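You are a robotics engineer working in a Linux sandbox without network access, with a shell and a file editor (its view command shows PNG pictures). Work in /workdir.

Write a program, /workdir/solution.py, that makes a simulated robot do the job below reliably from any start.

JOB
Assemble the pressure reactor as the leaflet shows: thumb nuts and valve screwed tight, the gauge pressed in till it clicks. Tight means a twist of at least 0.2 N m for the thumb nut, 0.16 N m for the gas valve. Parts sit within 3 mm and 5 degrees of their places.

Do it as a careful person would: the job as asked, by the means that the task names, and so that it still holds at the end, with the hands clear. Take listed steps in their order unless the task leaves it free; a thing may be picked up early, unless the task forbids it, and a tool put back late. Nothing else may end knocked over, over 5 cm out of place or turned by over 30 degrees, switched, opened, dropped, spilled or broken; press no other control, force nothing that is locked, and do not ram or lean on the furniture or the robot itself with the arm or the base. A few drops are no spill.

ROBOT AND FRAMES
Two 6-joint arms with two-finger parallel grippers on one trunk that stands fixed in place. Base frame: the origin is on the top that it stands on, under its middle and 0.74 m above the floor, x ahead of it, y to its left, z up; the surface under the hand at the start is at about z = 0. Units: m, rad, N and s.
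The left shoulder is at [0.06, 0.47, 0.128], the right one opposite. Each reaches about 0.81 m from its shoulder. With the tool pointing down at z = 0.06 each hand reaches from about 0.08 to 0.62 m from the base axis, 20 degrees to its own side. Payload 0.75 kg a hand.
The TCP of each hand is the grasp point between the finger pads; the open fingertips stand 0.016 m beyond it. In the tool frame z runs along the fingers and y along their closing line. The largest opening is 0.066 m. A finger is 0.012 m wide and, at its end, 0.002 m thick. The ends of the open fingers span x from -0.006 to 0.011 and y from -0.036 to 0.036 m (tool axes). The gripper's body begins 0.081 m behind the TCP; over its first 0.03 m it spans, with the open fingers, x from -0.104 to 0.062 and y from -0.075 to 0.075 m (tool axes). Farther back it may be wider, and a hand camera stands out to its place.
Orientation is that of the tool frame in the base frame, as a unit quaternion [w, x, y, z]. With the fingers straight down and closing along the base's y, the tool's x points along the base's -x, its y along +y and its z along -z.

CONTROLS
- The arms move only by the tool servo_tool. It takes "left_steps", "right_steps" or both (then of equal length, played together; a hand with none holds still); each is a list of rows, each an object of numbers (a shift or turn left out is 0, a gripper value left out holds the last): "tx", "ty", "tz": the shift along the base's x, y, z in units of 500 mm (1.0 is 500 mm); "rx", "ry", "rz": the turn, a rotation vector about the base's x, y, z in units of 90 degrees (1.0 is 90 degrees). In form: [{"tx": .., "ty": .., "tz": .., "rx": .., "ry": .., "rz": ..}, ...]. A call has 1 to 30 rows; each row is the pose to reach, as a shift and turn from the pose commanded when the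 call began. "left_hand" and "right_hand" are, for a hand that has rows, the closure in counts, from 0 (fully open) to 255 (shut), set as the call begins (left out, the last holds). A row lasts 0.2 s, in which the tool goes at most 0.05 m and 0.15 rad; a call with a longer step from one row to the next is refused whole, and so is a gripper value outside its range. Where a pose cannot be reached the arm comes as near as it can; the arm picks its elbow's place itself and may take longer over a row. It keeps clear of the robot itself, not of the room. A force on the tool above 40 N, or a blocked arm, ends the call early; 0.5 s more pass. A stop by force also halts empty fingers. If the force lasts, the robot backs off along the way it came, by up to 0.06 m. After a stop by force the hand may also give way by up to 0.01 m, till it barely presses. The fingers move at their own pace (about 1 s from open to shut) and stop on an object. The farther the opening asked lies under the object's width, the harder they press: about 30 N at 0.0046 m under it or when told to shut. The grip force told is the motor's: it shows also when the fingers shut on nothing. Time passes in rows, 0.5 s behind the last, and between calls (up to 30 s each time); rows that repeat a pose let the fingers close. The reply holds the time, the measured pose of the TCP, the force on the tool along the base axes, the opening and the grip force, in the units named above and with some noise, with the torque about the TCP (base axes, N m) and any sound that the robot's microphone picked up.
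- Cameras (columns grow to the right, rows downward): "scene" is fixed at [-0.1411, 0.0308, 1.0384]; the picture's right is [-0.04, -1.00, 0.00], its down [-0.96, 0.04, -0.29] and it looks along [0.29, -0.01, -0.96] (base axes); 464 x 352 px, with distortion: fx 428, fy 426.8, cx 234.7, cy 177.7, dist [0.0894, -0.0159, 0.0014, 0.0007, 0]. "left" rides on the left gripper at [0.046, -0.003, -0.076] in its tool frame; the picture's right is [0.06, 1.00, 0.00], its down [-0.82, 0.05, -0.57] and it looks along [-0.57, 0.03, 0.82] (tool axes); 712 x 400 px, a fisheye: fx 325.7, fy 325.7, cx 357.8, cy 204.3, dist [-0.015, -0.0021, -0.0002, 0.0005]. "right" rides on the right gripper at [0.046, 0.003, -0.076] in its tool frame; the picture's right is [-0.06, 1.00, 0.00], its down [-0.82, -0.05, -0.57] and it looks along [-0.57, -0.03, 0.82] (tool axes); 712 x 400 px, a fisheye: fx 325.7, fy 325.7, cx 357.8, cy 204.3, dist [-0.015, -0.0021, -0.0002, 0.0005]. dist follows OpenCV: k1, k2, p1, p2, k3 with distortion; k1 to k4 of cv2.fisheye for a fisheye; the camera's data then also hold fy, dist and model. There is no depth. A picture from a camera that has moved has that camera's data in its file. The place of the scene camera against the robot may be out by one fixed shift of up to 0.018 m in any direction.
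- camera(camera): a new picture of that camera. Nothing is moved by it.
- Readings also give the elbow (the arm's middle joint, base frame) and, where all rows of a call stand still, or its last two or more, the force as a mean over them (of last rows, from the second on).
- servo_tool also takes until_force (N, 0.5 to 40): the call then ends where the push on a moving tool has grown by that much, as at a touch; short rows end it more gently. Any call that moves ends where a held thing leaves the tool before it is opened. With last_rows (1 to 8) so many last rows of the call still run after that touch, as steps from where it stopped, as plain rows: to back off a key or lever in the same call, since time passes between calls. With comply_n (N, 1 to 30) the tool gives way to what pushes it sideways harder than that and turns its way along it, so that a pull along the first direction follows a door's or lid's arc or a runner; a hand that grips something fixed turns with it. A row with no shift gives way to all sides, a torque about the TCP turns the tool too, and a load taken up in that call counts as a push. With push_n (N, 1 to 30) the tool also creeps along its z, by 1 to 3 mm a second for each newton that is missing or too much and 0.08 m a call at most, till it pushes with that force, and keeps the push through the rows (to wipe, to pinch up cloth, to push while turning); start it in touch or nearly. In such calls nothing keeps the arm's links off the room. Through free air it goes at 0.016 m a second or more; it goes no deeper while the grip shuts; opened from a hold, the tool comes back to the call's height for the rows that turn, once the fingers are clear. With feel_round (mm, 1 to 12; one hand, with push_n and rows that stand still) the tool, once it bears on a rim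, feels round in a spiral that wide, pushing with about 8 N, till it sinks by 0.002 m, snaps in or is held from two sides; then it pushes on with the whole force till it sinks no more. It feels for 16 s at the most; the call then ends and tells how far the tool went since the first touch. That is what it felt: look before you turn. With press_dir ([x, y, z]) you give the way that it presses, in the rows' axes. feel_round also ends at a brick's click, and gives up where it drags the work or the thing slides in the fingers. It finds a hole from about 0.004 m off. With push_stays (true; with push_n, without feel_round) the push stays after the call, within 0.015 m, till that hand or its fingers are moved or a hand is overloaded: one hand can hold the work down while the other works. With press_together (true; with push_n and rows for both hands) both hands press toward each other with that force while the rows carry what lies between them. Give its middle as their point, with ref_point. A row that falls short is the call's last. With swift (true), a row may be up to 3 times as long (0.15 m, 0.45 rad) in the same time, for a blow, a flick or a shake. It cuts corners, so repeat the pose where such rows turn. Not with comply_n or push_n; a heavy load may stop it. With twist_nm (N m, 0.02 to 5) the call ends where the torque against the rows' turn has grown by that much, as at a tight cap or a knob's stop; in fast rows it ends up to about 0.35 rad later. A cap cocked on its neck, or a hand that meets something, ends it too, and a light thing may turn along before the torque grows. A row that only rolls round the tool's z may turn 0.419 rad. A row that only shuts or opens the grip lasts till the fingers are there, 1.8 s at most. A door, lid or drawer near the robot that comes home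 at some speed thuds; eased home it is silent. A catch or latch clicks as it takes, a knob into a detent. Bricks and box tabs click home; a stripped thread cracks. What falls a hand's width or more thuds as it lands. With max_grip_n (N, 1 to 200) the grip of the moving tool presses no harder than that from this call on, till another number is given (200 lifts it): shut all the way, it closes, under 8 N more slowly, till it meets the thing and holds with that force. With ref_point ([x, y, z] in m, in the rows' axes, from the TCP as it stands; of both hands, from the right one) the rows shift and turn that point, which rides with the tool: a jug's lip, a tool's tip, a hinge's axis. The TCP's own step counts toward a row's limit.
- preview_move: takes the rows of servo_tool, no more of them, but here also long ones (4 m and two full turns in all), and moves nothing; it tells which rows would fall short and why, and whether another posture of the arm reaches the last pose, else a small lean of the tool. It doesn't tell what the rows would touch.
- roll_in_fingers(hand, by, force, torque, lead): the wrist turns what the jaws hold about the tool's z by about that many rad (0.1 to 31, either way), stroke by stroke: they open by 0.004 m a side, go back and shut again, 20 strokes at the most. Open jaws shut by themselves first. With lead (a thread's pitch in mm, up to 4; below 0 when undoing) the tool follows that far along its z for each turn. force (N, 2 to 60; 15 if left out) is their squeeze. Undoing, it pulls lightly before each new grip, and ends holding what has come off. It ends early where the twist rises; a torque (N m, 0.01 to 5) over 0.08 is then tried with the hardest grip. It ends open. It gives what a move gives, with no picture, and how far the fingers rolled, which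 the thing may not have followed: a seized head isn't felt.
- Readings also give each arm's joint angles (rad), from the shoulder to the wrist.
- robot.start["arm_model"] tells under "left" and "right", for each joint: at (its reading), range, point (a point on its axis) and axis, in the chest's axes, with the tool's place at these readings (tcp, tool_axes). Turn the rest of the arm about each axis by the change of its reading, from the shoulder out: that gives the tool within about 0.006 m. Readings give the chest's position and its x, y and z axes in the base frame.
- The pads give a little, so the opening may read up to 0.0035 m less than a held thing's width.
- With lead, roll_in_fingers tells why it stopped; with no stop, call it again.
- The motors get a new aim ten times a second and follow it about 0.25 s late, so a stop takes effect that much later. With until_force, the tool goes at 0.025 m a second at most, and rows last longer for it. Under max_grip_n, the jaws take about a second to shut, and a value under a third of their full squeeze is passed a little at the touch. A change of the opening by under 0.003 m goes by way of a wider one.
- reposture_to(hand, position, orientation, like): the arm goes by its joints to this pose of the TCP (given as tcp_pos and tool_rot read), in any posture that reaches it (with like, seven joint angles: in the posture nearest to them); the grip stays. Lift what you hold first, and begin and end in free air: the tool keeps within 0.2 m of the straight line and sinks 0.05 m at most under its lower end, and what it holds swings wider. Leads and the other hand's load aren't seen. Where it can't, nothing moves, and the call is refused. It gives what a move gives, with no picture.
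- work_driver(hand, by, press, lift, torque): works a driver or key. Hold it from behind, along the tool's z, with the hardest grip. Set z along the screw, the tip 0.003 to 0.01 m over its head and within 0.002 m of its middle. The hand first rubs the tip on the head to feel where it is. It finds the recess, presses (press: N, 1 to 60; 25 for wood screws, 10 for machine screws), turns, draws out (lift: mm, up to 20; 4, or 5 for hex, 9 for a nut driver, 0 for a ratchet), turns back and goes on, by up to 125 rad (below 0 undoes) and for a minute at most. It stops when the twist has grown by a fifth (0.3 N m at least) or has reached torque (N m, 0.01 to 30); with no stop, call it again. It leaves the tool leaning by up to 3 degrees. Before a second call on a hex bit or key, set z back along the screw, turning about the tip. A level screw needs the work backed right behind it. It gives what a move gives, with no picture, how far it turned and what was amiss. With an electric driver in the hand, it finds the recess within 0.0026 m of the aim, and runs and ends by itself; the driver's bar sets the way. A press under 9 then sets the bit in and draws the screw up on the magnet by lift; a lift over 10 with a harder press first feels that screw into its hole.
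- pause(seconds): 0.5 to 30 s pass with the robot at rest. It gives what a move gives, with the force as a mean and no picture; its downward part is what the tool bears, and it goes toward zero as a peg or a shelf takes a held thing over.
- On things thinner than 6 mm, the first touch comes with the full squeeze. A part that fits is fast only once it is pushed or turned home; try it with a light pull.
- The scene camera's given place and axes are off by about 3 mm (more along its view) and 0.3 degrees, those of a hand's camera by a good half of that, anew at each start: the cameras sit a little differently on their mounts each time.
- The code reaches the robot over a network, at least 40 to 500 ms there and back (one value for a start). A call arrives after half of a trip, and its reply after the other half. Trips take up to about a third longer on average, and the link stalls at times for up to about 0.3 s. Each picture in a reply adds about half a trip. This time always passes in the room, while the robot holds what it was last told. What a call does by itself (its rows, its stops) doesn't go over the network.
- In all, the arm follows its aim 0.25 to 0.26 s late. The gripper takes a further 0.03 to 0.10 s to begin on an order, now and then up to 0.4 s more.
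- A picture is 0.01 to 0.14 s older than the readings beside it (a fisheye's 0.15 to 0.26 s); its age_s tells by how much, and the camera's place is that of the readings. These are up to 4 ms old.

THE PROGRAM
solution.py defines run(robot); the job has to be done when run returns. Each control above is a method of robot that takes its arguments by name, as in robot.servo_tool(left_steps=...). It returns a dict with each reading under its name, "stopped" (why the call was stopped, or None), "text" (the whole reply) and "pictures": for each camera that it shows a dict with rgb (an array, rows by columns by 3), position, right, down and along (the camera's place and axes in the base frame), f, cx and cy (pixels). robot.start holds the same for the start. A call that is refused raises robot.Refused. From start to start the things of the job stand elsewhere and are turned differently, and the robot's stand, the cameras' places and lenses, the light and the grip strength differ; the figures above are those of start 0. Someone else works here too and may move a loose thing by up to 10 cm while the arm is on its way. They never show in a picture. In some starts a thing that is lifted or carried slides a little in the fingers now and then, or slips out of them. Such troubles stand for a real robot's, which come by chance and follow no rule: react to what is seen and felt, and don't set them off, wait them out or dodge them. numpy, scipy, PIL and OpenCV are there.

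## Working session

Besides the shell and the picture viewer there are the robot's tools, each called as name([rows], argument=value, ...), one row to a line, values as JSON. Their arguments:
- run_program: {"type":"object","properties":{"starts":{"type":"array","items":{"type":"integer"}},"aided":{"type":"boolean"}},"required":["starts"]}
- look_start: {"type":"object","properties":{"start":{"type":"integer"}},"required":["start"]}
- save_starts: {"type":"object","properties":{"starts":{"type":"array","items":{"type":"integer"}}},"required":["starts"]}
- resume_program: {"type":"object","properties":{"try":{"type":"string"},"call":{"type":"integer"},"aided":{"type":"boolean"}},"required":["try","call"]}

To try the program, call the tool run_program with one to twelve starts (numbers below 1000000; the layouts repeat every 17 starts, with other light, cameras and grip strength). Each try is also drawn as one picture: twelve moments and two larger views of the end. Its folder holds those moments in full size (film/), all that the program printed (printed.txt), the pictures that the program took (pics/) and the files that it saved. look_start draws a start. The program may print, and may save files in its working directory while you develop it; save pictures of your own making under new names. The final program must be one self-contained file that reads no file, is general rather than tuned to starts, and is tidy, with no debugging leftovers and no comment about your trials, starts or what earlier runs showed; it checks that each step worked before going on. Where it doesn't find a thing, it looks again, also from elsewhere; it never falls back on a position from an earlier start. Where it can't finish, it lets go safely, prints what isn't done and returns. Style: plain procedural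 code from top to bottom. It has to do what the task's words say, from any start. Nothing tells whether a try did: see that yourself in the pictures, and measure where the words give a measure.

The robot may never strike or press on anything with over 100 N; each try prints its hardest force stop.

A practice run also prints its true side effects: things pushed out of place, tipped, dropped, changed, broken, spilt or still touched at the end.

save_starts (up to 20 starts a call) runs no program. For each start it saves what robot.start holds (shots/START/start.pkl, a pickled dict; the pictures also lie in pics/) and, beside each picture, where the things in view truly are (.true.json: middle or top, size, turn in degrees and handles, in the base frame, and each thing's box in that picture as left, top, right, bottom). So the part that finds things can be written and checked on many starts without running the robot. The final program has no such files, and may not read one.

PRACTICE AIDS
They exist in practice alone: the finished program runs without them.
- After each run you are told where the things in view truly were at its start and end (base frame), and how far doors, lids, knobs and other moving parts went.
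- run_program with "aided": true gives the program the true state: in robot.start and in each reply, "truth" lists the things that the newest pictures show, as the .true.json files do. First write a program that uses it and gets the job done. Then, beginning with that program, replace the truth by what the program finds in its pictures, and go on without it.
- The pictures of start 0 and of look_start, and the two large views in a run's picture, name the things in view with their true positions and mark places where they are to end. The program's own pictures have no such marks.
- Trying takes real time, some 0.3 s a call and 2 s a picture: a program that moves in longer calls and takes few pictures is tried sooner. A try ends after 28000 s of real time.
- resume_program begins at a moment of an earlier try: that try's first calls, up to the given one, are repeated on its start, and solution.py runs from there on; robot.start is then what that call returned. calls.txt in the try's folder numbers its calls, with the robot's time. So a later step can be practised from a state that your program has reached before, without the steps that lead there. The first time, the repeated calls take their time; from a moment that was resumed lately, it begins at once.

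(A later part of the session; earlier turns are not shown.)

run_program(starts=[228,218,236,237,238,239,240,241,242,243,244,245], aided=true)

```text
start 228: the program ran to its end; ended at 1622 s after 972 calls; force stops 0; side effects: none; picture: runs/052_start228/film.png
truly, at the start (base frame, m): white liner middle [0.326, 0.353, 0.046], turned 154.0 degrees; liner lid middle [0.315, 0.257, 0.008], turned -111.0 degrees; red gasket middle [0.18, 0.099, 0.029], turned -78.0 degrees; reactor head middle [0.288, 0.122, 0.041], turned -78.0 degrees; thumb nut middle [0.4, -0.292, 0.016], turned 157.0 degrees; thumb nut middle [0.118, -0.194, 0.016], turned 57.0 degrees; thumb nut middle [0.402, -0.112, 0.016], turned 118.0 degrees; thumb nut middle [0.162, -0.04, 0.016], turned 73.0 degrees; gas valve middle [0.336, -0.392, 0.03], turned -155.0 degrees; pressure gauge middle [0.106, -0.255, 0.038], turned -53.0 degrees; parts board middle [0.244, 0.113, 0.016], turned -78.0 degrees; parts board middle [0.265, -0.26, 0.012], turned -90.0 degrees; leaflet middle [0.534, -0.14, 0.133], turned -90.0 degrees; green sample tube middle [0.309, -0.565, 0.101], turned -90.0 degrees; yellow sample tube middle [0.257, -0.565, 0.101], turned -90.0 degrees; red sample tube middle [0.361, -0.565, 0.101], turned -90.0 degrees
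truly, at the end (base frame, m): reactor head middle [0.285, -0.059, 0.139], turned 180.0 degrees; thumb nut middle [0.256, -0.089, 0.142], turned 177.0 degrees; thumb nut middle [0.256, -0.031, 0.142], turned 26.0 degrees; thumb nut middle [0.314, -0.031, 0.142], turned 102.0 degrees; thumb nut middle [0.314, -0.089, 0.142], turned 41.0 degrees; gas valve middle [0.288, -0.066, 0.18], turned -66.0 degrees; pressure gauge middle [0.285, -0.059, 0.236], turned -87.0 degrees; parts board middle [0.265, -0.26, 0.012], turned -90.0 degrees; yellow sample tube middle [0.257, -0.565, 0.101], turned -90.0 degrees; parts board middle [0.244, 0.113, 0.016], turned -78.0 degrees; green sample tube middle [0.309, -0.565, 0.101], turned -90.0 degrees; red sample tube middle [0.361, -0.565, 0.101], turned -90.0 degrees; blue sample tube middle [0.413, -0.565, 0.101], turned -90.0 degrees; tube holder middle [0.335, -0.565, 0.026], turned -90.0 degrees; leaflet middle [0.534, -0.14, 0.133], turned -90.0 degrees

start 218: the program ran to its end; ended at 1662 s after 964 calls; force stops 0; side effects: none; picture: runs/052_start218/film.png
truly, at the start (base frame, m): white liner middle [0.218, 0.326, 0.046], turned -33.0 degrees; liner lid middle [0.392, 0.235, 0.008], turned 104.0 degrees; red gasket middle [0.125, 0.186, 0.029], turned -105.0 degrees; reactor head middle [0.231, 0.158, 0.041], turned -105.0 degrees; thumb nut middle [0.25, -0.235, 0.028], turned 24.0 degrees; thumb nut middle [0.197, -0.369, 0.016], turned 137.0 degrees; thumb nut middle [0.142, -0.162, 0.016], turned 142.0 degrees; thumb nut middle [0.356, -0.143, 0.016], turned -176.0 degrees; gas valve middle [0.145, 0.031, 0.03], turned -74.0 degrees; pressure gauge middle [0.019, -0.338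, 0.031], turned 152.0 degrees; leaflet middle [0.484, -0.14, 0.133], turned -90.0 degrees; parts board middle [0.188, 0.169, 0.016], turned -105.0 degrees; parts board middle [0.209, -0.265, 0.012], turned -91.0 degrees
truly, at the end (base frame, m): reactor head middle [0.235, -0.06, 0.139], turned 89.0 degrees; thumb nut middle [0.264, -0.031, 0.142], turned 4.0 degrees; thumb nut middle [0.264, -0.089, 0.142], turned 149.0 degrees; thumb nut middle [0.206, -0.031, 0.142], turned 123.0 degrees; thumb nut middle [0.206, -0.089, 0.142], turned 167.0 degrees; gas valve middle [0.238, -0.067, 0.18], turned -68.0 degrees; pressure gauge middle [0.235, -0.06, 0.236], turned -91.0 degrees; parts board middle [0.209, -0.265, 0.012], turned -91.0 degrees; parts board middle [0.188, 0.169, 0.016], turned -105.0 degrees; yellow sample tube middle [0.207, -0.565, 0.101], turned -90.0 degrees; green sample tube middle [0.259, -0.565, 0.101], turned -90.0 degrees; red sample tube middle [0.311, -0.565, 0.101], turned -90.0 degrees; blue sample tube middle [0.363, -0.565, 0.101], turned -90.0 degrees; tube holder middle [0.285, -0.565, 0.026], turned -90.0 degrees; leaflet middle [0.484, -0.14, 0.133], turned -90.0 degrees

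start 236: the program ran to its end; ended at 1706 s after 995 calls; force stops 0; side effects: none; picture: runs/052_start236/film.png
truly, at the start (base frame, m): white liner middle [0.51, 0.324, 0.046], turned 79.0 degrees; liner lid middle [0.504, 0.217, 0.008], turned 148.0 degrees; red gasket middle [0.224, 0.189, 0.029], turned -98.0 degrees; reactor head middle [0.333, 0.175, 0.041], turned -97.0 degrees; thumb nut middle [0.338, -0.303, 0.016], turned -112.0 degrees; thumb nut middle [0.385, -0.124, 0.016], turned -164.0 degrees; thumb nut middle [0.154, -0.038, 0.013], turned 17.0 degrees; thumb nut middle [0.387, -0.262, 0.028], turned -155.0 degrees; gas valve middle [0.17, -0.278, 0.03], turned -141.0 degrees; pressure gauge middle [0.274, 0.082, 0.011], turned -96.0 degrees; parts board middle [0.289, 0.18, 0.016], turned -98.0 degrees; parts board middle [0.315, -0.21, 0.012], turned -90.0 degrees; leaflet middle [0.555, -0.147, 0.133], turned -89.0 degrees; yellow sample tube middle [0.307, -0.515, 0.101], turned -90.0 degrees; green sample tube middle [0.359, -0.515, 0.101], turned -90.0 degrees; red sample tube middle [0.411, -0.515, 0.101], turned -90.0 degrees
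truly, at the end (base frame, m): reactor head middle [0.335, -0.01, 0.139], turned -1.0 degrees; thumb nut middle [0.364, 0.019, 0.142], turned -168.0 degrees; thumb nut middle [0.306, -0.039, 0.142], turned -176.0 degrees; thumb nut middle [0.306, 0.019, 0.142], turned -94.0 degrees; thumb nut middle [0.364, -0.039, 0.142], turned -158.0 degrees; gas valve middle [0.335, -0.018, 0.18], turned -87.0 degrees; pressure gauge middle [0.335, -0.01, 0.236], turned -90.0 degrees; yellow sample tube middle [0.307, -0.515, 0.101], turned -90.0 degrees; parts board middle [0.289, 0.181, 0.016], turned -98.0 degrees; parts board middle [0.315, -0.21, 0.012], turned -90.0 degrees; green sample tube middle [0.359, -0.515, 0.101], turned -90.0 degrees; red sample tube middle [0.411, -0.515, 0.101], turned -90.0 degrees; blue sample tube middle [0.463, -0.515, 0.101], turned -90.0 degrees; tube holder middle [0.385, -0.515, 0.026], turned -90.0 degrees; leaflet middle [0.555, -0.147, 0.133], turned -89.0 degrees

start 237: the program ran to its end; ended at 1551 s after 946 calls; force stops 0; side effects: none; picture: runs/052_start237/film.png
truly, at the start (base frame, m): white liner middle [0.312, 0.311, 0.046], turned -107.0 degrees; liner lid middle [0.033, 0.333, 0.008], turned -86.0 degrees; red gasket middle [0.058, 0.189, 0.029], turned -86.0 degrees; reactor head middle [0.168, 0.197, 0.041], turned -86.0 degrees; thumb nut middle [0.157, 0.081, 0.016], turned 94.0 degrees; thumb nut middle [0.196, -0.239, 0.028], turned 65.0 degrees; thumb nut middle [0.058, -0.202, 0.016], turned 22.0 degrees; thumb nut middle [0.041, -0.078, 0.016], turned 175.0 degrees; gas valve middle [0.096, -0.053, 0.03], turned -13.0 degrees; pressure gauge middle [0.039, -0.243, 0.011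], turned -117.0 degrees; blue sample tube middle [0.363, -0.515, 0.101], turned -90.0 degrees; red sample tube middle [0.311, -0.515, 0.101], turned -90.0 degrees; green sample tube middle [0.259, -0.515, 0.101], turned -90.0 degrees; yellow sample tube middle [0.207, -0.515, 0.101], turned -90.0 degrees; tube holder middle [0.285, -0.515, 0.026], turned -90.0 degrees; parts board middle [0.123, 0.194, 0.016], turned -86.0 degrees
truly, at the end (base frame, m): reactor head middle [0.234, -0.01, 0.139], turned -91.0 degrees; thumb nut middle [0.206, -0.039, 0.142], turned 65.0 degrees; thumb nut middle [0.264, 0.019, 0.142], turned 56.0 degrees; thumb nut middle [0.264, -0.039, 0.142], turned -41.0 degrees; thumb nut middle [0.206, 0.019, 0.142], turned 129.0 degrees; gas valve middle [0.238, -0.018, 0.18], turned -68.0 degrees; pressure gauge middle [0.235, -0.01, 0.236], turned -90.0 degrees; yellow sample tube middle [0.207, -0.515, 0.101], turned -90.0 degrees; green sample tube middle [0.259, -0.515, 0.101], turned -90.0 degrees; parts board middle [0.241, -0.238, 0.012], turned -120.0 degrees; parts board middle [0.123, 0.194, 0.016], turned -86.0 degrees; red sample tube middle [0.311, -0.515, 0.101], turned -90.0 degrees; blue sample tube middle [0.363, -0.515, 0.101], turned -90.0 degrees; tube holder middle [0.285, -0.515, 0.026], turned -90.0 degrees; leaflet middle [0.484, -0.09, 0.133], turned -90.0 degrees

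start 238: the program ran to its end; ended at 1666 s after 1040 calls; force stops 0; side effects: none; picture: runs/052_start238/film.png
truly, at the start (base frame, m): white liner middle [0.181, 0.331, 0.046], turned 105.0 degrees; liner lid middle [0.477, 0.231, 0.008], turned 62.0 degrees; red gasket middle [0.142, 0.156, 0.029], turned -86.0 degrees; reactor head middle [0.252, 0.164, 0.041], turned -86.0 degrees; thumb nut middle [0.086, -0.203, 0.016], turned -143.0 degrees; thumb nut middle [0.208, -0.339, 0.016], turned -116.0 degrees; thumb nut middle [0.147, 0.04, 0.016], turned 89.0 degrees; thumb nut middle [0.268, 0.029, 0.016], turned 34.0 degrees; gas valve middle [0.119, -0.143, 0.03], turned 107.0 degrees; pressure gauge middle [0.177, -0.368, 0.019], turned -23.0 degrees; leaflet middle [0.475, -0.202, 0.133], turned -88.0 degrees; parts board middle [0.207, 0.16, 0.016], turned -86.0 degrees; parts board middle [0.215, -0.26, 0.012], turned -90.0 degrees
truly, at the end (base frame, m): reactor head middle [0.235, -0.059, 0.139], turned -1.0 degrees; thumb nut middle [0.264, -0.031, 0.142], turned 162.0 degrees; thumb nut middle [0.206, -0.031, 0.142], turned -119.0 degrees; thumb nut middle [0.206, -0.089, 0.142], turned 58.0 degrees; thumb nut middle [0.264, -0.089, 0.142], turned 63.0 degrees; gas valve middle [0.238, -0.067, 0.18], turned -64.0 degrees; pressure gauge middle [0.235, -0.059, 0.236], turned -90.0 degrees; parts board middle [0.215, -0.26, 0.012], turned -90.0 degrees; parts board middle [0.207, 0.161, 0.016], turned -86.0 degrees; yellow sample tube middle [0.207, -0.565, 0.101], turned -90.0 degrees; green sample tube middle [0.259, -0.565, 0.101], turned -90.0 degrees; red sample tube middle [0.311, -0.565, 0.101], turned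 -90.0 degrees; blue sample tube middle [0.363, -0.565, 0.101], turned -90.0 degrees; leaflet middle [0.475, -0.202, 0.133], turned -88.0 degrees; tube holder middle [0.285, -0.565, 0.026], turned -90.0 degrees

start 239: the program ran to its end; ended at 2002 s after 966 calls; force stops 0; side effects: none; picture: runs/052_start239/film.png
truly, at the start (base frame, m): white liner middle [0.364, 0.25, 0.046], turned 63.0 degrees; liner lid middle [0.244, 0.348, 0.008], turned 44.0 degrees; red gasket middle [0.109, 0.204, 0.029], turned -83.0 degrees; reactor head middle [0.219, 0.216, 0.041], turned -83.0 degrees; thumb nut middle [0.373, -0.093, 0.016], turned -71.0 degrees; thumb nut middle [0.076, -0.29, 0.016], turned 150.0 degrees; thumb nut middle [0.255, -0.22, 0.028], turned 149.0 degrees; thumb nut middle [0.136, 0.022, 0.016], turned -170.0 degrees; gas valve middle [0.331, -0.211, 0.03], turned 162.0 degrees; pressure gauge middle [0.193, -0.283, 0.038], turned -22.0 degrees; leaflet middle [0.505, -0.022, 0.133], turned -91.0 degrees; parts board middle [0.18, -0.202, 0.012], turned -66.0 degrees; parts board middle [0.174, 0.211, 0.016], turned -83.0 degrees; green sample tube middle [0.309, -0.515, 0.101], turned -90.0 degrees; red sample tube middle [0.361, -0.515, 0.101], turned -90.0 degrees; yellow sample tube middle [0.257, -0.515, 0.101], turned -90.0 degrees
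truly, at the end (base frame, m): reactor head middle [0.285, -0.011, 0.139], turned -90.0 degrees; thumb nut middle [0.314, 0.019, 0.142], turned -104.0 degrees; thumb nut middle [0.256, 0.019, 0.142], turned 85.0 degrees; thumb nut middle [0.256, -0.039, 0.142], turned 136.0 degrees; thumb nut middle [0.314, -0.039, 0.142], turned 132.0 degrees; gas valve middle [0.284, -0.019, 0.18], turned -95.0 degrees; pressure gauge middle [0.285, -0.011, 0.236], turned -89.0 degrees; yellow sample tube middle [0.257, -0.515, 0.101], turned -90.0 degrees; parts board middle [0.174, 0.211, 0.016], turned -83.0 degrees; parts board middle [0.18, -0.202, 0.012], turned -66.0 degrees; green sample tube middle [0.309, -0.515, 0.101], turned -90.0 degrees; red sample tube middle [0.361, -0.515, 0.101], turned -90.0 degrees; blue sample tube middle [0.413, -0.515, 0.101], turned -90.0 degrees; tube holder middle [0.335, -0.515, 0.026], turned -90.0 degrees

start 240: the program ran to its end; ended at 1853 s after 951 calls; force stops 0; side effects: none; picture: runs/052_start240/film.png
truly, at the start (base frame, m): white liner middle [0.395, 0.383, 0.046], turned 78.0 degrees; liner lid middle [0.259, 0.453, 0.008], turned -63.0 degrees; red gasket middle [0.137, 0.251, 0.029], turned -76.0 degrees; reactor head middle [0.244, 0.278, 0.041], turned -76.0 degrees; thumb nut middle [0.389, 0.154, 0.016], turned 154.0 degrees; thumb nut middle [0.186, 0.046, 0.016], turned -145.0 degrees; thumb nut middle [0.336, 0.009, 0.016], turned -149.0 degrees; thumb nut middle [0.09, -0.012, 0.016], turned -80.0 degrees; gas valve middle [0.332, -0.201, 0.042], turned 20.0 degrees; pressure gauge middle [0.25, 0.012, 0.038], turned -17.0 degrees; green sample tube middle [0.309, -0.415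, 0.101], turned -90.0 degrees; yellow sample tube middle [0.257, -0.415, 0.101], turned -90.0 degrees; red sample tube middle [0.361, -0.415, 0.101], turned -90.0 degrees; blue sample tube middle [0.413, -0.415, 0.101], turned -90.0 degrees; parts board middle [0.2, 0.267, 0.016], turned -76.0 degrees; tube holder middle [0.335, -0.415, 0.026], turned -90.0 degrees
truly, at the end (base frame, m): reactor head middle [0.284, 0.09, 0.139], turned -90.0 degrees; thumb nut middle [0.314, 0.119, 0.142], turned 121.0 degrees; thumb nut middle [0.314, 0.061, 0.142], turned 150.0 degrees; thumb nut middle [0.256, 0.119, 0.142], turned 149.0 degrees; thumb nut middle [0.256, 0.061, 0.142], turned -37.0 degrees; gas valve middle [0.289, 0.096, 0.18], turned 52.0 degrees; pressure gauge middle [0.284, 0.09, 0.236], turned -90.0 degrees; yellow sample tube middle [0.257, -0.415, 0.101], turned -90.0 degrees; green sample tube middle [0.309, -0.415, 0.101], turned -90.0 degrees; parts board middle [0.2, 0.267, 0.016], turned -76.0 degrees; red sample tube middle [0.361, -0.415, 0.101], turned -90.0 degrees; blue sample tube middle [0.413, -0.415, 0.101], turned -90.0 degrees; tube holder middle [0.335, -0.415, 0.026], turned -90.0 degrees; parts board middle [0.286, -0.149, 0.012], turned -86.0 degrees

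start 241: the program ran to its end; ended at 1910 s after 1067 calls; force stops 0; side effects: none; picture: runs/052_start241/film.png
truly, at the start (base frame, m): white liner middle [0.225, 0.3, 0.046], turned -64.0 degrees; liner lid middle [0.454, 0.258, 0.008], turned -37.0 degrees; red gasket middle [0.25, 0.14, 0.029], turned -90.0 degrees; reactor head middle [0.36, 0.14, 0.041], turned -90.0 degrees; thumb nut middle [0.22, 0.043, 0.016], turned 39.0 degrees; thumb nut middle [0.29, -0.361, 0.028], turned 62.0 degrees; thumb nut middle [0.141, -0.126, 0.016], turned 29.0 degrees; thumb nut middle [0.455, -0.332, 0.016], turned -164.0 degrees; gas valve middle [0.125, -0.21, 0.02], turned 146.0 degrees; pressure gauge middle [0.385, -0.247, 0.038], turned 22.0 degrees; parts board middle [0.315, 0.14, 0.016], turned -90.0 degrees; leaflet middle [0.584, -0.14, 0.133], turned -90.0 degrees; parts board middle [0.249, -0.28, 0.012], turned -114.0 degrees
truly, at the end (base frame, m): reactor head middle [0.334, -0.059, 0.139], turned 180.0 degrees; thumb nut middle [0.306, -0.031, 0.142], turned -6.0 degrees; thumb nut middle [0.364, -0.031, 0.142], turned 81.0 degrees; thumb nut middle [0.306, -0.089, 0.142], turned -69.0 degrees; thumb nut middle [0.364, -0.089, 0.142], turned -155.0 degrees; gas valve middle [0.335, -0.067, 0.18], turned -82.0 degrees; pressure gauge middle [0.334, -0.059, 0.236], turned -92.0 degrees; parts board middle [0.249, -0.28, 0.012], turned -114.0 degrees; yellow sample tube middle [0.307, -0.565, 0.101], turned -90.0 degrees; parts board middle [0.315, 0.14, 0.016], turned -90.0 degrees; green sample tube middle [0.359, -0.565, 0.101], turned -90.0 degrees; red sample tube middle [0.411, -0.565, 0.101], turned -90.0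 degrees; blue sample tube middle [0.463, -0.565, 0.101], turned -90.0 degrees; tube holder middle [0.385, -0.565, 0.026], turned -90.0 degrees

start 242: the program ran to its end; ended at 1678 s after 915 calls; force stops 0; side effects: none; picture: runs/052_start242/film.png
truly, at the start (base frame, m): white liner middle [0.379, 0.097, 0.046], turned -11.0 degrees; liner lid middle [0.057, 0.295, 0.008], turned 80.0 degrees; red gasket middle [0.165, 0.272, 0.029], turned -84.0 degrees; reactor head middle [0.275, 0.284, 0.041], turned -84.0 degrees; thumb nut middle [0.187, -0.017, 0.016], turned -78.0 degrees; thumb nut middle [0.1, -0.01, 0.016], turned 83.0 degrees; thumb nut middle [0.344, -0.221, 0.016], turned -156.0 degrees; thumb nut middle [0.2, -0.084, 0.028], turned -131.0 degrees; gas valve middle [0.36, 0.028, 0.03], turned -113.0 degrees; pressure gauge middle [0.159, 0.083, 0.038], turned -10.0 degrees; parts board middle [0.265, -0.11, 0.012], turned -90.0 degrees; leaflet middle [0.522, 0.004, 0.133], turned -90.0 degrees; parts board middle [0.23, 0.279, 0.016], turned -84.0 degrees; green sample tube middle [0.309, -0.415, 0.101], turned -90.0 degrees; yellow sample tube middle [0.257, -0.415, 0.101], turned -90.0 degrees; red sample tube middle [0.361, -0.415, 0.101], turned -90.0 degrees
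truly, at the end (base frame, m): reactor head middle [0.285, 0.09, 0.139], turned -90.0 degrees; thumb nut middle [0.256, 0.119, 0.142], turned -94.0 degrees; thumb nut middle [0.314, 0.119, 0.142], turned 99.0 degrees; thumb nut middle [0.256, 0.061, 0.142], turned -126.0 degrees; thumb nut middle [0.314, 0.061, 0.142], turned -146.0 degrees; gas valve middle [0.284, 0.082, 0.18], turned -98.0 degrees; pressure gauge middle [0.285, 0.09, 0.236], turned -90.0 degrees; yellow sample tube middle [0.257, -0.415, 0.101], turned -90.0 degrees; green sample tube middle [0.309, -0.415, 0.101], turned -90.0 degrees; parts board middle [0.23, 0.28, 0.016], turned -84.0 degrees; blue sample tube middle [0.413, -0.415, 0.101], turned -90.0 degrees; tube holder middle [0.335, -0.415, 0.026], turned -90.0 degrees; parts board middle [0.265, -0.11, 0.012], turned -90.0 degrees

start 243: the program ran to its end; ended at 1703 s after 989 calls; force stops 0; side effects: none; picture: runs/052_start243/film.png
truly, at the start (base frame, m): white liner middle [0.464, 0.234, 0.046], turned 25.0 degrees; liner lid middle [0.132, 0.091, 0.008], turned 98.0 degrees; red gasket middle [0.226, 0.169, 0.029], turned -85.0 degrees; reactor head middle [0.336, 0.178, 0.041], turned -85.0 degrees; thumb nut middle [0.297, -0.293, 0.016], turned -8.0 degrees; thumb nut middle [0.249, -0.118, 0.016], turned 41.0 degrees; thumb nut middle [0.142, 0.055, 0.016], turned -165.0 degrees; thumb nut middle [0.109, -0.254, 0.016], turned 8.0 degrees; gas valve middle [0.358, -0.05, 0.03], turned 160.0 degrees; pressure gauge middle [0.252, -0.187, 0.05], turned -137.0 degrees; parts board middle [0.291, 0.174, 0.016], turned -85.0 degrees; parts board middle [0.265, -0.21, 0.012], turned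 -90.0 degrees; leaflet middle [0.534, -0.09, 0.133], turned -90.0 degrees; green sample tube middle [0.309, -0.515, 0.101], turned -90.0 degrees; red sample tube middle [0.361, -0.515, 0.101], turned -90.0 degrees; yellow sample tube middle [0.257, -0.515, 0.101], turned -90.0 degrees
truly, at the end (base frame, m): reactor head middle [0.285, -0.009, 0.139], turned 180.0 degrees; thumb nut middle [0.314, -0.039, 0.142], turned 4.0 degrees; thumb nut middle [0.256, -0.039, 0.142], turned 27.0 degrees; thumb nut middle [0.256, 0.019, 0.142], turned -179.0 degrees; thumb nut middle [0.314, 0.019, 0.142], turned -150.0 degrees; gas valve middle [0.292, -0.01, 0.18], turned -6.0 degrees; pressure gauge middle [0.285, -0.009, 0.236], turned -90.0 degrees; yellow sample tube middle [0.257, -0.515, 0.101], turned -90.0 degrees; parts board middle [0.265, -0.21, 0.012], turned -90.0 degrees; green sample tube middle [0.309, -0.515, 0.101], turned -90.0 degrees; parts board middle [0.291, 0.174, 0.016], turned -85.0 degrees; red sample tube middle [0.361, -0.515, 0.101], turned -90.0 degrees; blue sample tube middle [0.413, -0.515, 0.101], turned -90.0 degrees; tube holder middle [0.335, -0.515, 0.026], turned -90.0 degrees

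start 244: the program ran to its end; ended at 1694 s after 1019 calls; force stops 0; side effects: none; picture: runs/052_start244/film.png
truly, at the start (base frame, m): white liner middle [0.413, 0.19, 0.046], turned -85.0 degrees; liner lid middle [0.093, -0.063, 0.008], turned -161.0 degrees; red gasket middle [0.149, 0.139, 0.029], turned -88.0 degrees; reactor head middle [0.259, 0.142, 0.041], turned -88.0 degrees; thumb nut middle [0.354, -0.014, 0.016], turned 145.0 degrees; thumb nut middle [0.06, -0.314, 0.016], turned -107.0 degrees; thumb nut middle [0.181, -0.138, 0.016], turned 18.0 degrees; thumb nut middle [0.147, -0.235, 0.028], turned -97.0 degrees; gas valve middle [0.129, -0.016, 0.03], turned 110.0 degrees; pressure gauge middle [0.065, -0.209, 0.038], turned -131.0 degrees; leaflet middle [0.484, -0.14, 0.133], turned -90.0 degrees; parts board middle [0.214, 0.141, 0.016], turned -88.0 degrees; parts board middle [0.227, -0.214, 0.012], turned -86.0 degrees
truly, at the end (base frame, m): reactor head middle [0.234, -0.06, 0.139], turned -180.0 degrees; thumb nut middle [0.206, -0.031, 0.142], turned -23.0 degrees; thumb nut middle [0.264, -0.089, 0.142], turned 63.0 degrees; thumb nut middle [0.206, -0.089, 0.142], turned 81.0 degrees; thumb nut middle [0.264, -0.031, 0.142], turned -113.0 degrees; gas valve middle [0.238, -0.067, 0.18], turned -65.0 degrees; pressure gauge middle [0.234, -0.06, 0.236], turned -91.0 degrees; parts board middle [0.227, -0.214, 0.012], turned -86.0 degrees; yellow sample tube middle [0.207, -0.565, 0.101], turned -90.0 degrees; parts board middle [0.214, 0.141, 0.016], turned -88.0 degrees; green sample tube middle [0.259, -0.565, 0.101], turned -90.0 degrees; red sample tube middle [0.311, -0.565, 0.101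], turned -90.0 degrees; blue sample tube middle [0.363, -0.565, 0.101], turned -90.0 degrees; tube holder middle [0.285, -0.565, 0.026], turned -90.0 degrees; leaflet middle [0.484, -0.14, 0.133], turned -90.0 degrees

start 245: the program ran to its end; ended at 1690 s after 957 calls; force stops 0; side effects: none; picture: runs/052_start245/film.png
truly, at the start (base frame, m): white liner middle [0.326, 0.353, 0.046], turned 154.0 degrees; liner lid middle [0.315, 0.257, 0.008], turned -111.0 degrees; red gasket middle [0.18, 0.099, 0.029], turned -78.0 degrees; reactor head middle [0.288, 0.122, 0.041], turned -78.0 degrees; thumb nut middle [0.4, -0.292, 0.016], turned 157.0 degrees; thumb nut middle [0.118, -0.194, 0.016], turned 57.0 degrees; thumb nut middle [0.402, -0.112, 0.016], turned 118.0 degrees; thumb nut middle [0.162, -0.04, 0.016], turned 73.0 degrees; gas valve middle [0.336, -0.392, 0.03], turned -155.0 degrees; pressure gauge middle [0.106, -0.255, 0.038], turned -53.0 degrees; parts board middle [0.244, 0.113, 0.016], turned -78.0 degrees; parts board middle [0.265, -0.26, 0.012], turned -90.0 degrees; leaflet middle [0.534, -0.14, 0.133], turned -90.0 degrees; green sample tube middle [0.309, -0.565, 0.101], turned -90.0 degrees; yellow sample tube middle [0.257, -0.565, 0.101], turned -90.0 degrees; red sample tube middle [0.361, -0.565, 0.101], turned -90.0 degrees
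truly, at the end (base frame, m): reactor head middle [0.284, -0.059, 0.139], turned 180.0 degrees; thumb nut middle [0.256, -0.089, 0.142], turned -156.0 degrees; thumb nut middle [0.256, -0.031, 0.142], turned 15.0 degrees; thumb nut middle [0.314, -0.031, 0.142], turned 89.0 degrees; thumb nut middle [0.314, -0.089, 0.142], turned 41.0 degrees; gas valve middle [0.286, -0.067, 0.18], turned -82.0 degrees; pressure gauge middle [0.285, -0.059, 0.236], turned -88.0 degrees; parts board middle [0.265, -0.26, 0.012], turned -90.0 degrees; yellow sample tube middle [0.257, -0.565, 0.101], turned -90.0 degrees; parts board middle [0.244, 0.113, 0.016], turned -78.0 degrees; green sample tube middle [0.309, -0.565, 0.101], turned -90.0 degrees; red sample tube middle [0.361, -0.565, 0.101], turned -90.0 degrees; blue sample tube middle [0.413, -0.565, 0.101], turned -90.0 degrees; tube holder middle [0.335, -0.565, 0.026], turned -90.0 degrees; leaflet middle [0.534, -0.14, 0.133], turned -90.0 degrees
```

```bash
cd /workdir; cat src/*.py > solution.py; grep "SETBACK\|DRAG\|Traceback\|PRINT\|thud\|crack" runs/052*/log.txt | cut -c1-200; for r in runs/052*; do grep -h -A14 PUT_DOWN $r/log.txt | grep "fit#\|glide\|PUT_D" | cut -c1-150 | sed "s/^/${r:14} /"; done | head -90
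```

```text
runs/052_start218/log.txt:884 t1499 c75 SETBACK in pick the gauge isn't where it was
runs/052_start218/log.txt:884 t1499 c75 PRINT Setback: the gauge isn't where it was.
runs/052_start218/log.txt:964 t1662 c85 PRINT The reactor is assembled.
runs/052_start228/log.txt:260 t457 c47 SETBACK in send a part slipped out of the fingers
runs/052_start228/log.txt:260 t457 c47 PRINT Setback: a part slipped out of the fingers.
runs/052_start228/log.txt:311 t549 c52 SETBACK in pick the nut isn't where it was
runs/052_start228/log.txt:311 t549 c52 PRINT Setback: the nut isn't where it was.
runs/052_start228/log.txt:972 t1622 c77 PRINT The reactor is assembled.
runs/052_start236/log.txt:919 t1552 c71 SETBACK in pick the fingers missed the gauge
runs/052_start236/log.txt:919 t1552 c71 PRINT Setback: the fingers missed the gauge.
runs/052_start236/log.txt:995 t1706 c81 PRINT The reactor is assembled.
runs/052_start237/log.txt:946 t1551 c73 PRINT The reactor is assembled.
runs/052_start238/log.txt:61 t145 c29 SETBACK in pick the liner slipped out
runs/052_start238/log.txt:61 t145 c29 PRINT Setback: the liner slipped out.
runs/052_start238/log.txt:312 t538 c57 TEXT servo_tool ['heard: thud', 'stopped in row 10 (left hand): the held thing left the tool; the commanded pose is now the measured one']
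runs/052_start238/log.txt:312 t540 c57 SETBACK in send a part slipped out of the fingers
runs/052_start238/log.txt:312 t540 c57 PRINT Setback: a part slipped out of the fingers.
runs/052_start238/log.txt:358 t652 c61 SETBACK in travel the right arm has no free way
runs/052_start238/log.txt:970 t1571 c84 SETBACK in pick the gauge isn't where it was
runs/052_start238/log.txt:970 t1571 c84 PRINT Setback: the gauge isn't where it was.
runs/052_start238/log.txt:1040 t1666 c89 PRINT The reactor is assembled.
runs/052_start239/log.txt:321 t711 c57 SETBACK in pick the nut isn't where it was
runs/052_start239/log.txt:321 t711 c57 PRINT Setback: the nut isn't where it was.
runs/052_start239/log.txt:635 t1343 c65 SETBACK in spin the left wrist was held up
runs/052_start239/log.txt:639 t1349 c65 PRINT Setback: the left wrist was held up.
runs/052_start239/log.txt:966 t2002 c79 PRINT The reactor is assembled.
runs/052_start240/log.txt:89 t231 c32 SETBACK in pick the lid isn't where it was
runs/052_start240/log.txt:89 t231 c32 PRINT Setback: the lid isn't where it was.
runs/052_start240/log.txt:951 t1853 c73 PRINT The reactor is assembled.
runs/052_start241/log.txt:167 t355 c39 SETBACK in send a part slipped out of the fingers
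runs/052_start241/log.txt:167 t355 c39 PRINT Setback: a part slipped out of the fingers.
runs/052_start241/log.txt:260 t528 c49 SETBACK in pick the nut isn't where it was
runs/052_start241/log.txt:260 t528 c49 PRINT Setback: the nut isn't where it was.
runs/052_start241/log.txt:319 t638 c53 SETBACK in send a part slipped out of the fingers
runs/052_start241/log.txt:319 t638 c53 PRINT Setback: a part slipped out of the fingers.
runs/052_start241/log.txt:858 t1514 c71 TEXT servo_tool ['heard: thud', 'stopped in row 11 (right hand): the held thing left the tool; the commanded pose is now the measured one']
runs/052_start241/log.txt:858 t1517 c71 SETBACK in send a part slipped out of the fingers
runs/052_start241/log.txt:858 t1517 c71 PRINT Setback: a part slipped out of the fingers.
runs/052_start241/log.txt:903 t1626 c74 SETBACK in travel the right arm has no free way
runs/052_start241/log.txt:1067 t1910 c88 PRINT The reactor is assembled.
runs/052_start242/log.txt:915 t1678 c69 PRINT The reactor is assembled.
runs/052_start243/log.txt:989 t1703 c73 PRINT The reactor is assembled.
runs/052_start244/log.txt:307 t572 c56 SETBACK in send a part slipped out of the fingers
runs/052_start244/log.txt:307 t572 c56 PRINT Setback: a part slipped out of the fingers.
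runs/052_start244/log.txt:365 t677 c60 SETBACK in pick the nut isn't where it was
runs/052_start244/log.txt:365 t677 c60 PRINT Setback: the nut isn't where it was.
runs/052_start244/log.txt:382 t714 c62 SETBACK in pick the nut slipped out
runs/052_start244/log.txt:382 t714 c62 PRINT Setback: the nut slipped out.
runs/052_start244/log.txt:1019 t1694 c86 PRINT The reactor is assembled.
runs/052_start245/log.txt:275 t536 c50 SETBACK in send a part slipped out of the fingers
runs/052_start245/log.txt:275 t536 c50 PRINT Setback: a part slipped out of the fingers.
runs/052_start245/log.txt:957 t1690 c77 PRINT The reactor is assembled.
218 862 t1450 c71 PUT_DOWN right
218 864 t1455 c71   fit#190 [136] gauge m0.73 n202 d[-2.3  2.1 -0.3] r[-1.9  2.2  4.3] e[0.1 0.2 0.1]
218 865 t1457 c71   glide right [-1.3 -0.  -1.9]  [0.8, 2.9, -2.6] 48.4 
218 866 t1458 c71   glide right [-1.  -0.8 -0.3]  [0.0, 0.4, 0.9] 48.4 
218 867 t1459 c71   glide right [ 0.  -0.8 -0.1]  [-1.0, 0.0, 0.8] 48.4 
218 868 t1460 c71   glide right [-1.  -0.1  0.4]  [-0.2, -0.1, 1.0] 48.4 
218 869 t1461 c71   glide right [-1.2 -0.1  0.6]  [1.3, 0.3, -0.3] 48.4 
218 870 t1462 c71   glide right [-0.5 -1.1  0.2]  [0.4, 0.8, 0.8] 48.4 
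218 871 t1464 c71   glide right [-1.2 -0.7  1.3]  [0.0, -0.4, 0.9] 48.4 
218 872 t1465 c71   glide right [-1.3  1.8  6.1]  [0.4, -8.4, 13.9] 48.7 
218 874 t1468 c71   glide right [-0.3  0.3 -1.1]  [0.7, 3.2, -2.1] 59.8 
218 903 t1548 c80 PUT_DOWN left
218 906 t1558 c80   fit#200 [146] gauge m0.91 n86 d[-0.1  0.9 -5.5] r[-3.1  3.1  0.3] e[0.1 0.1 0.3]
218 907 t1560 c80   glide left [-1.1  0.8 -2.1]  [4.6, 0.1, -0.8] 48.1 
218 908 t1561 c80   glide left [-0.5 -0.5 -1.7]  [-0.5, 1.3, 1.0] 48.1 
218 909 t1562 c80   glide left [-0.2  0.  -0.8]  [-0.3, 0.0, 0.2] 48.1 
218 910 t1563 c80   glide left [ 0.2  0.7 -1.3]  [-0.1, 0.6, 0.6] 48.1 
218 911 t1564 c80   glide left [-0.9  0.1 -1.4]  [1.0, 1.5, 0.3] 48.1 
218 912 t1565 c80   glide left [-0.7  0.4 -1.6]  [0.0, 0.5, 0.1] 48.1 
218 913 t1566 c80   glide left [-0.3  0.2 -1.2]  [1.6, 0.9, 4.6] 48.1 
218 914 t1568 c80   glide left [-0.1 -0.3  2.2]  [1.7, 2.1, 14.3] 48.2 
218 916 t1570 c80   glide left [-0.3 -0.6 -2.2]  [-0.2, -0.9, -3.7] 59.2 
236 936 t1592 c75 PUT_DOWN left
236 939 t1601 c75   fit#188 [138] gauge m0.82 n111 d[0.6 0.3 0.1] r[-0.6 -0.8 -0.7] e[0.2 0.1 0.1]
236 940 t1603 c75   glide left [ 0.1  0.4 -0.6]  [1.1, 2.2, 0.6] 49.0 
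236 941 t1604 c75   glide left [ 0.4 -0.4 -1. ]  [-0.6, -0.8, 0.9] 49.0 
236 942 t1605 c76   glide left [ 0.5 -0.1 -0.4]  [0.0, -0.8, 0.2] 49.0 
236 943 t1606 c76   glide left [ 0.1 -0.3 -0.9]  [-0.8, -0.6, 0.7] 49.0 
236 944 t1607 c76   glide left [-0.4 -1.1 -1.1]  [-1.6, 0.5, 0.6] 49.0 
236 945 t1608 c76   glide left [-0.4 -0.8 -0.3]  [-1.2, -0.6, 0.8] 49.0 
236 946 t1609 c76   glide left [-0.6 -0.8 -0.6]  [-0.6, -0.9, 1.1] 49.0 
236 947 t1610 c76   glide left [-0.6 -1.4  2.5]  [-1.3, 2.8, 9.0] 49.0 
236 949 t1613 c76   glide left [-0.1 -0.2 -2.3]  [1.2, 0.6, -1.7] 60.2 
244 242 t446 c51 PUT_DOWN right
244 245 t454 c51   fit#97 [67] nut m0.78 n127 d[-0.6 -0.7 -1. ] r[ 0.4 -0.8  0.2] e[0.1 0.1 0.3]
244 246 t455 c51   glide right [-0.6  0.6 -0.7]  [0.9, -2.6, 1.0] 14.9 
244 247 t456 c51   glide right [ 0.1  0.3 -0.5]  [0.0, 1.5, 0.9] 14.9 
244 248 t457 c51   glide right [-0.1  0.2  0.4]  [-0.3, 0.6, 0.5] 14.9 
244 249 t458 c51   glide right [-0.   0.1 -0.2]  [-0.1, 0.4, 1.3] 14.9 
244 250 t460 c51   glide right [-0.5  0.4 -0.7]  [-0.8, 1.2, 1.3] 14.9 
244 251 t460 c51   glide right [0.2 0.1 0.2]  [-0.7, 2.0, 0.9] 14.9 
244 252 t462 c51   glide right [-0.1  0.1 -0.1]  [-0.7, 0.4, 1.0] 14.9 
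244 253 t463 c51   glide right [-0.1  0.8  3.7]  [-1.0, -2.3, 6.4] 14.9 
244 255 t465 c51   glide right [-1.  -0.7 -1.7]  [0.4, 0.1, -2.3] 26.2 
244 405 t758 c66 PUT_DOWN right
244 407 t765 c67   fit#136 [106] nut m0.64 n66 d[-5.3 -0.7  1.5] r[-0.1  0.1 -0.1] e[0.5 0.2 0.2]
244 408 t767 c67   glide right [-0.5 -0.2 -1.2]  [-1.2, -0.2, 0.9] 14.2 
244 409 t768 c67   glide right [-0.6 -0.3 -0.7]  [-0.5, 1.2, 0.3] 14.2 
244 410 t769 c67   glide right [-0.7  0.  -0.8]  [-1.2, 1.1, 1.2] 14.2 
244 411 t770 c67   glide right [-0.7 -0.7 -0.7]  [-1.3, 1.0, 0.6] 14.2 
244 412 t771 c67   glide right [ 0.7 -0.4 -1. ]  [-0.7, 0.7, 1.1] 14.2 
244 413 t772 c67   glide right [-0.1 -0.2 -1.5]  [-0.4, 0.8, 0.4] 14.2 
244 414 t773 c67   glide right [-0.1 -0.   1. ]  [-1.2, -0.5, 3.8] 14.2 
244 415 t774 c67   glide right [-1.1  1.1  3.7]  [-2.4, -2.4, 9.6] 14.3 
244 417 t777 c67   glide right [ 0.1 -0.2 -2.8]  [0.6, 0.0, -2.5] 26.0 
```

```bash
cd /workdir && for r in $(ls runs | grep ^052); do echo $r $(python3 tmp/t47.py $r | tail -4 | sed -E 's/^[0-9]+ (\w+) .*peak ([0-9.]+).*yaw \S+ (\S+) .*/\1 \2 (\3)/'); done; grep -h "INSPECT gauge" runs/050*/log.txt runs/052*/log.txt | cut -c1-190
```

```text
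052_start218 fir 0.41 (0) sec 0.41 (0) thi 0.28 (-1) fou 0.42 (0)
052_start228 fir 0.29 (0) sec 0.30 (0) thi 0.41 (0) fou 0.36 (0)
052_start236 fir 0.33 (0) sec 0.29 (0) thi 0.31 (0) fou 0.31 (0)
052_start237 fir 0.39 (0) sec 0.33 (-2) thi 0.42 (0) fou 0.35 (-2)
052_start238 fir 0.43 (0) sec 0.37 (0) thi 0.40 (0) fou 0.42 (0)
052_start239 fir 0.40 (0) sec 0.29 (0) thi 0.32 (0) fou 0.34 (0)
052_start240 fir 0.31 (0) sec 0.40 (0) thi 0.33 (0) fou 0.42 (0)
052_start241 fir 0.29 (0) sec 0.37 (0) thi 0.30 (0) fou 0.36 (-2)
052_start242 fir 0.29 (0) sec 0.41 (0) thi 0.31 (0) fou 0.36 (0)
052_start243 fir 0.36 (0) sec 0.33 (0) thi 0.43 (0) fou 0.34 (0)
052_start244 fir 0.33 (0) sec 0.26 (0) thi 0.31 (0) fou 0.27 (-1)
052_start245 fir 0.28 (0) sec 0.34 (0) thi 0.30 (0) fou 0.25 (0)
960 t1613 c64 INSPECT gauge [  0.3  -0.4 198. ] tilt 0.5 yaw -179.5 TRUE gauge [0.285, -0.009, 0.236] yaw -89.0 tilt 0 z [0.198, 0.273]
990 t1783 c79 INSPECT gauge [  1.5  -0.8 198.2] tilt 1.5 yaw 178.7 TRUE gauge [0.284, -0.01, 0.236] yaw -92.0 tilt 0 z [0.198, 0.273]
968 t1514 c71 INSPECT gauge [  0.5  -0.2 198.1] tilt 0.7 yaw -178.0 TRUE gauge [0.285, -0.059, 0.236] yaw -87.0 tilt 0 z [0.198, 0.273]
936 t1644 c72 INSPECT gauge [  0.1   0.9 198.1] tilt 0.9 yaw 179.6 TRUE gauge [0.235, 0.04, 0.236] yaw -90.0 tilt 0 z [0.198, 0.273]
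1082 t2092 c88 INSPECT gauge [ -0.   0. 198.] tilt 0.1 yaw -179.7 TRUE gauge [0.235, -0.01, 0.236] yaw -89.0 tilt 0 z [0.198, 0.273]
950 t1512 c68 INSPECT gauge [ -0.2   2.7 198.1] tilt 3.2 yaw -179.3 TRUE gauge [0.334, -0.06, 0.236] yaw -89.0 tilt 0 z [0.198, 0.273]
949 t1612 c76 INSPECT gauge [  0.6  -0.5 198. ] tilt 0.7 yaw 179.1 TRUE gauge [0.235, -0.06, 0.236] yaw -91.0 tilt 0 z [0.198, 0.273]
1065 t1689 c74 INSPECT gauge [  0.1  -0.  197.8] tilt 0.0 yaw -179.7 TRUE gauge [0.335, -0.009, 0.236] yaw -90.0 tilt 0 z [0.198, 0.273]
1000 t1753 c73 INSPECT gauge [ -0.1  -0.2 198. ] tilt 0.2 yaw -180.0 TRUE gauge [0.235, -0.01, 0.236] yaw -90.0 tilt 0 z [0.198, 0.273]
943 t1808 c76 INSPECT gauge [  0.1  -1.  198. ] tilt 1.3 yaw -179.8 TRUE gauge [0.235, -0.06, 0.236] yaw -91.0 tilt 0 z [0.198, 0.273]
1028 t1825 c71 INSPECT gauge [  1.   -0.9 198.1] tilt 1.3 yaw -180.0 TRUE gauge [0.285, -0.011, 0.236] yaw -89.0 tilt 0 z [0.198, 0.273]
917 t1743 c70 INSPECT gauge [ -0.1   0.7 197.7] tilt 1.0 yaw -179.3 TRUE gauge [0.285, 0.091, 0.236] yaw -90.0 tilt 0 z [0.198, 0.273]
961 t1652 c85 INSPECT gauge [  0.4   0.1 198.1] tilt 0.5 yaw 179.9 TRUE gauge [0.235, -0.06, 0.236] yaw -91.0 tilt 0 z [0.198, 0.273]
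968 t1607 c77 INSPECT gauge [  0.3  -0.9 198.1] tilt 1.1 yaw -178.7 TRUE gauge [0.285, -0.059, 0.236] yaw -87.0 tilt 0 z [0.198, 0.273]
992 t1693 c81 INSPECT gauge [  0.2  -1.2 197.9] tilt 1.3 yaw -180.0 TRUE gauge [0.335, -0.01, 0.236] yaw -90.0 tilt 0 z [0.198, 0.273]
944 t1538 c73 INSPECT gauge [  0.1   0.1 197.8] tilt 0.1 yaw 180.0 TRUE gauge [0.235, -0.01, 0.236] yaw -90.0 tilt 0 z [0.198, 0.273]
1037 t1657 c89 INSPECT gauge [  0.   -0.6 198.1] tilt 0.7 yaw 179.9 TRUE gauge [0.235, -0.059, 0.236] yaw -90.0 tilt 0 z [0.198, 0.273]
963 t1990 c79 INSPECT gauge [  1.2  -1.  198.1] tilt 1.5 yaw 179.8 TRUE gauge [0.285, -0.011, 0.236] yaw -89.0 tilt 0 z [0.198, 0.273]
948 t1838 c73 INSPECT gauge [ -0.    0.4 197.8] tilt 0.5 yaw 179.9 TRUE gauge [0.284, 0.09, 0.236] yaw -90.0 tilt 0 z [0.198, 0.273]
1064 t1897 c88 INSPECT gauge [  1.1   0.4 198.2] tilt 1.1 yaw 178.8 TRUE gauge [0.334, -0.059, 0.236] yaw -92.0 tilt 0 z [0.198, 0.273]
912 t1665 c69 INSPECT gauge [  1.4   0.4 198.1] tilt 1.2 yaw -180.0 TRUE gauge [0.285, 0.09, 0.236] yaw -90.0 tilt 0 z [0.198, 0.273]
986 t1689 c72 INSPECT gauge [  0.1   1.  198. ] tilt 1.2 yaw -179.9 TRUE gauge [0.285, -0.009, 0.236] yaw -90.0 tilt 0 z [0.198, 0.273]
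1016 t1684 c86 INSPECT gauge [  0.6  -0.4 198.1] tilt 0.5 yaw 179.3 TRUE gauge [0.234, -0.06, 0.236] yaw -91.0 tilt 0 z [0.198, 0.273]
954 t1679 c77 INSPECT gauge [  0.5  -0.6 198.1] tilt 0.9 yaw -179.0 TRUE gauge [0.285, -0.059, 0.236] yaw -88.0 tilt 0 z [0.198, 0.273]
```

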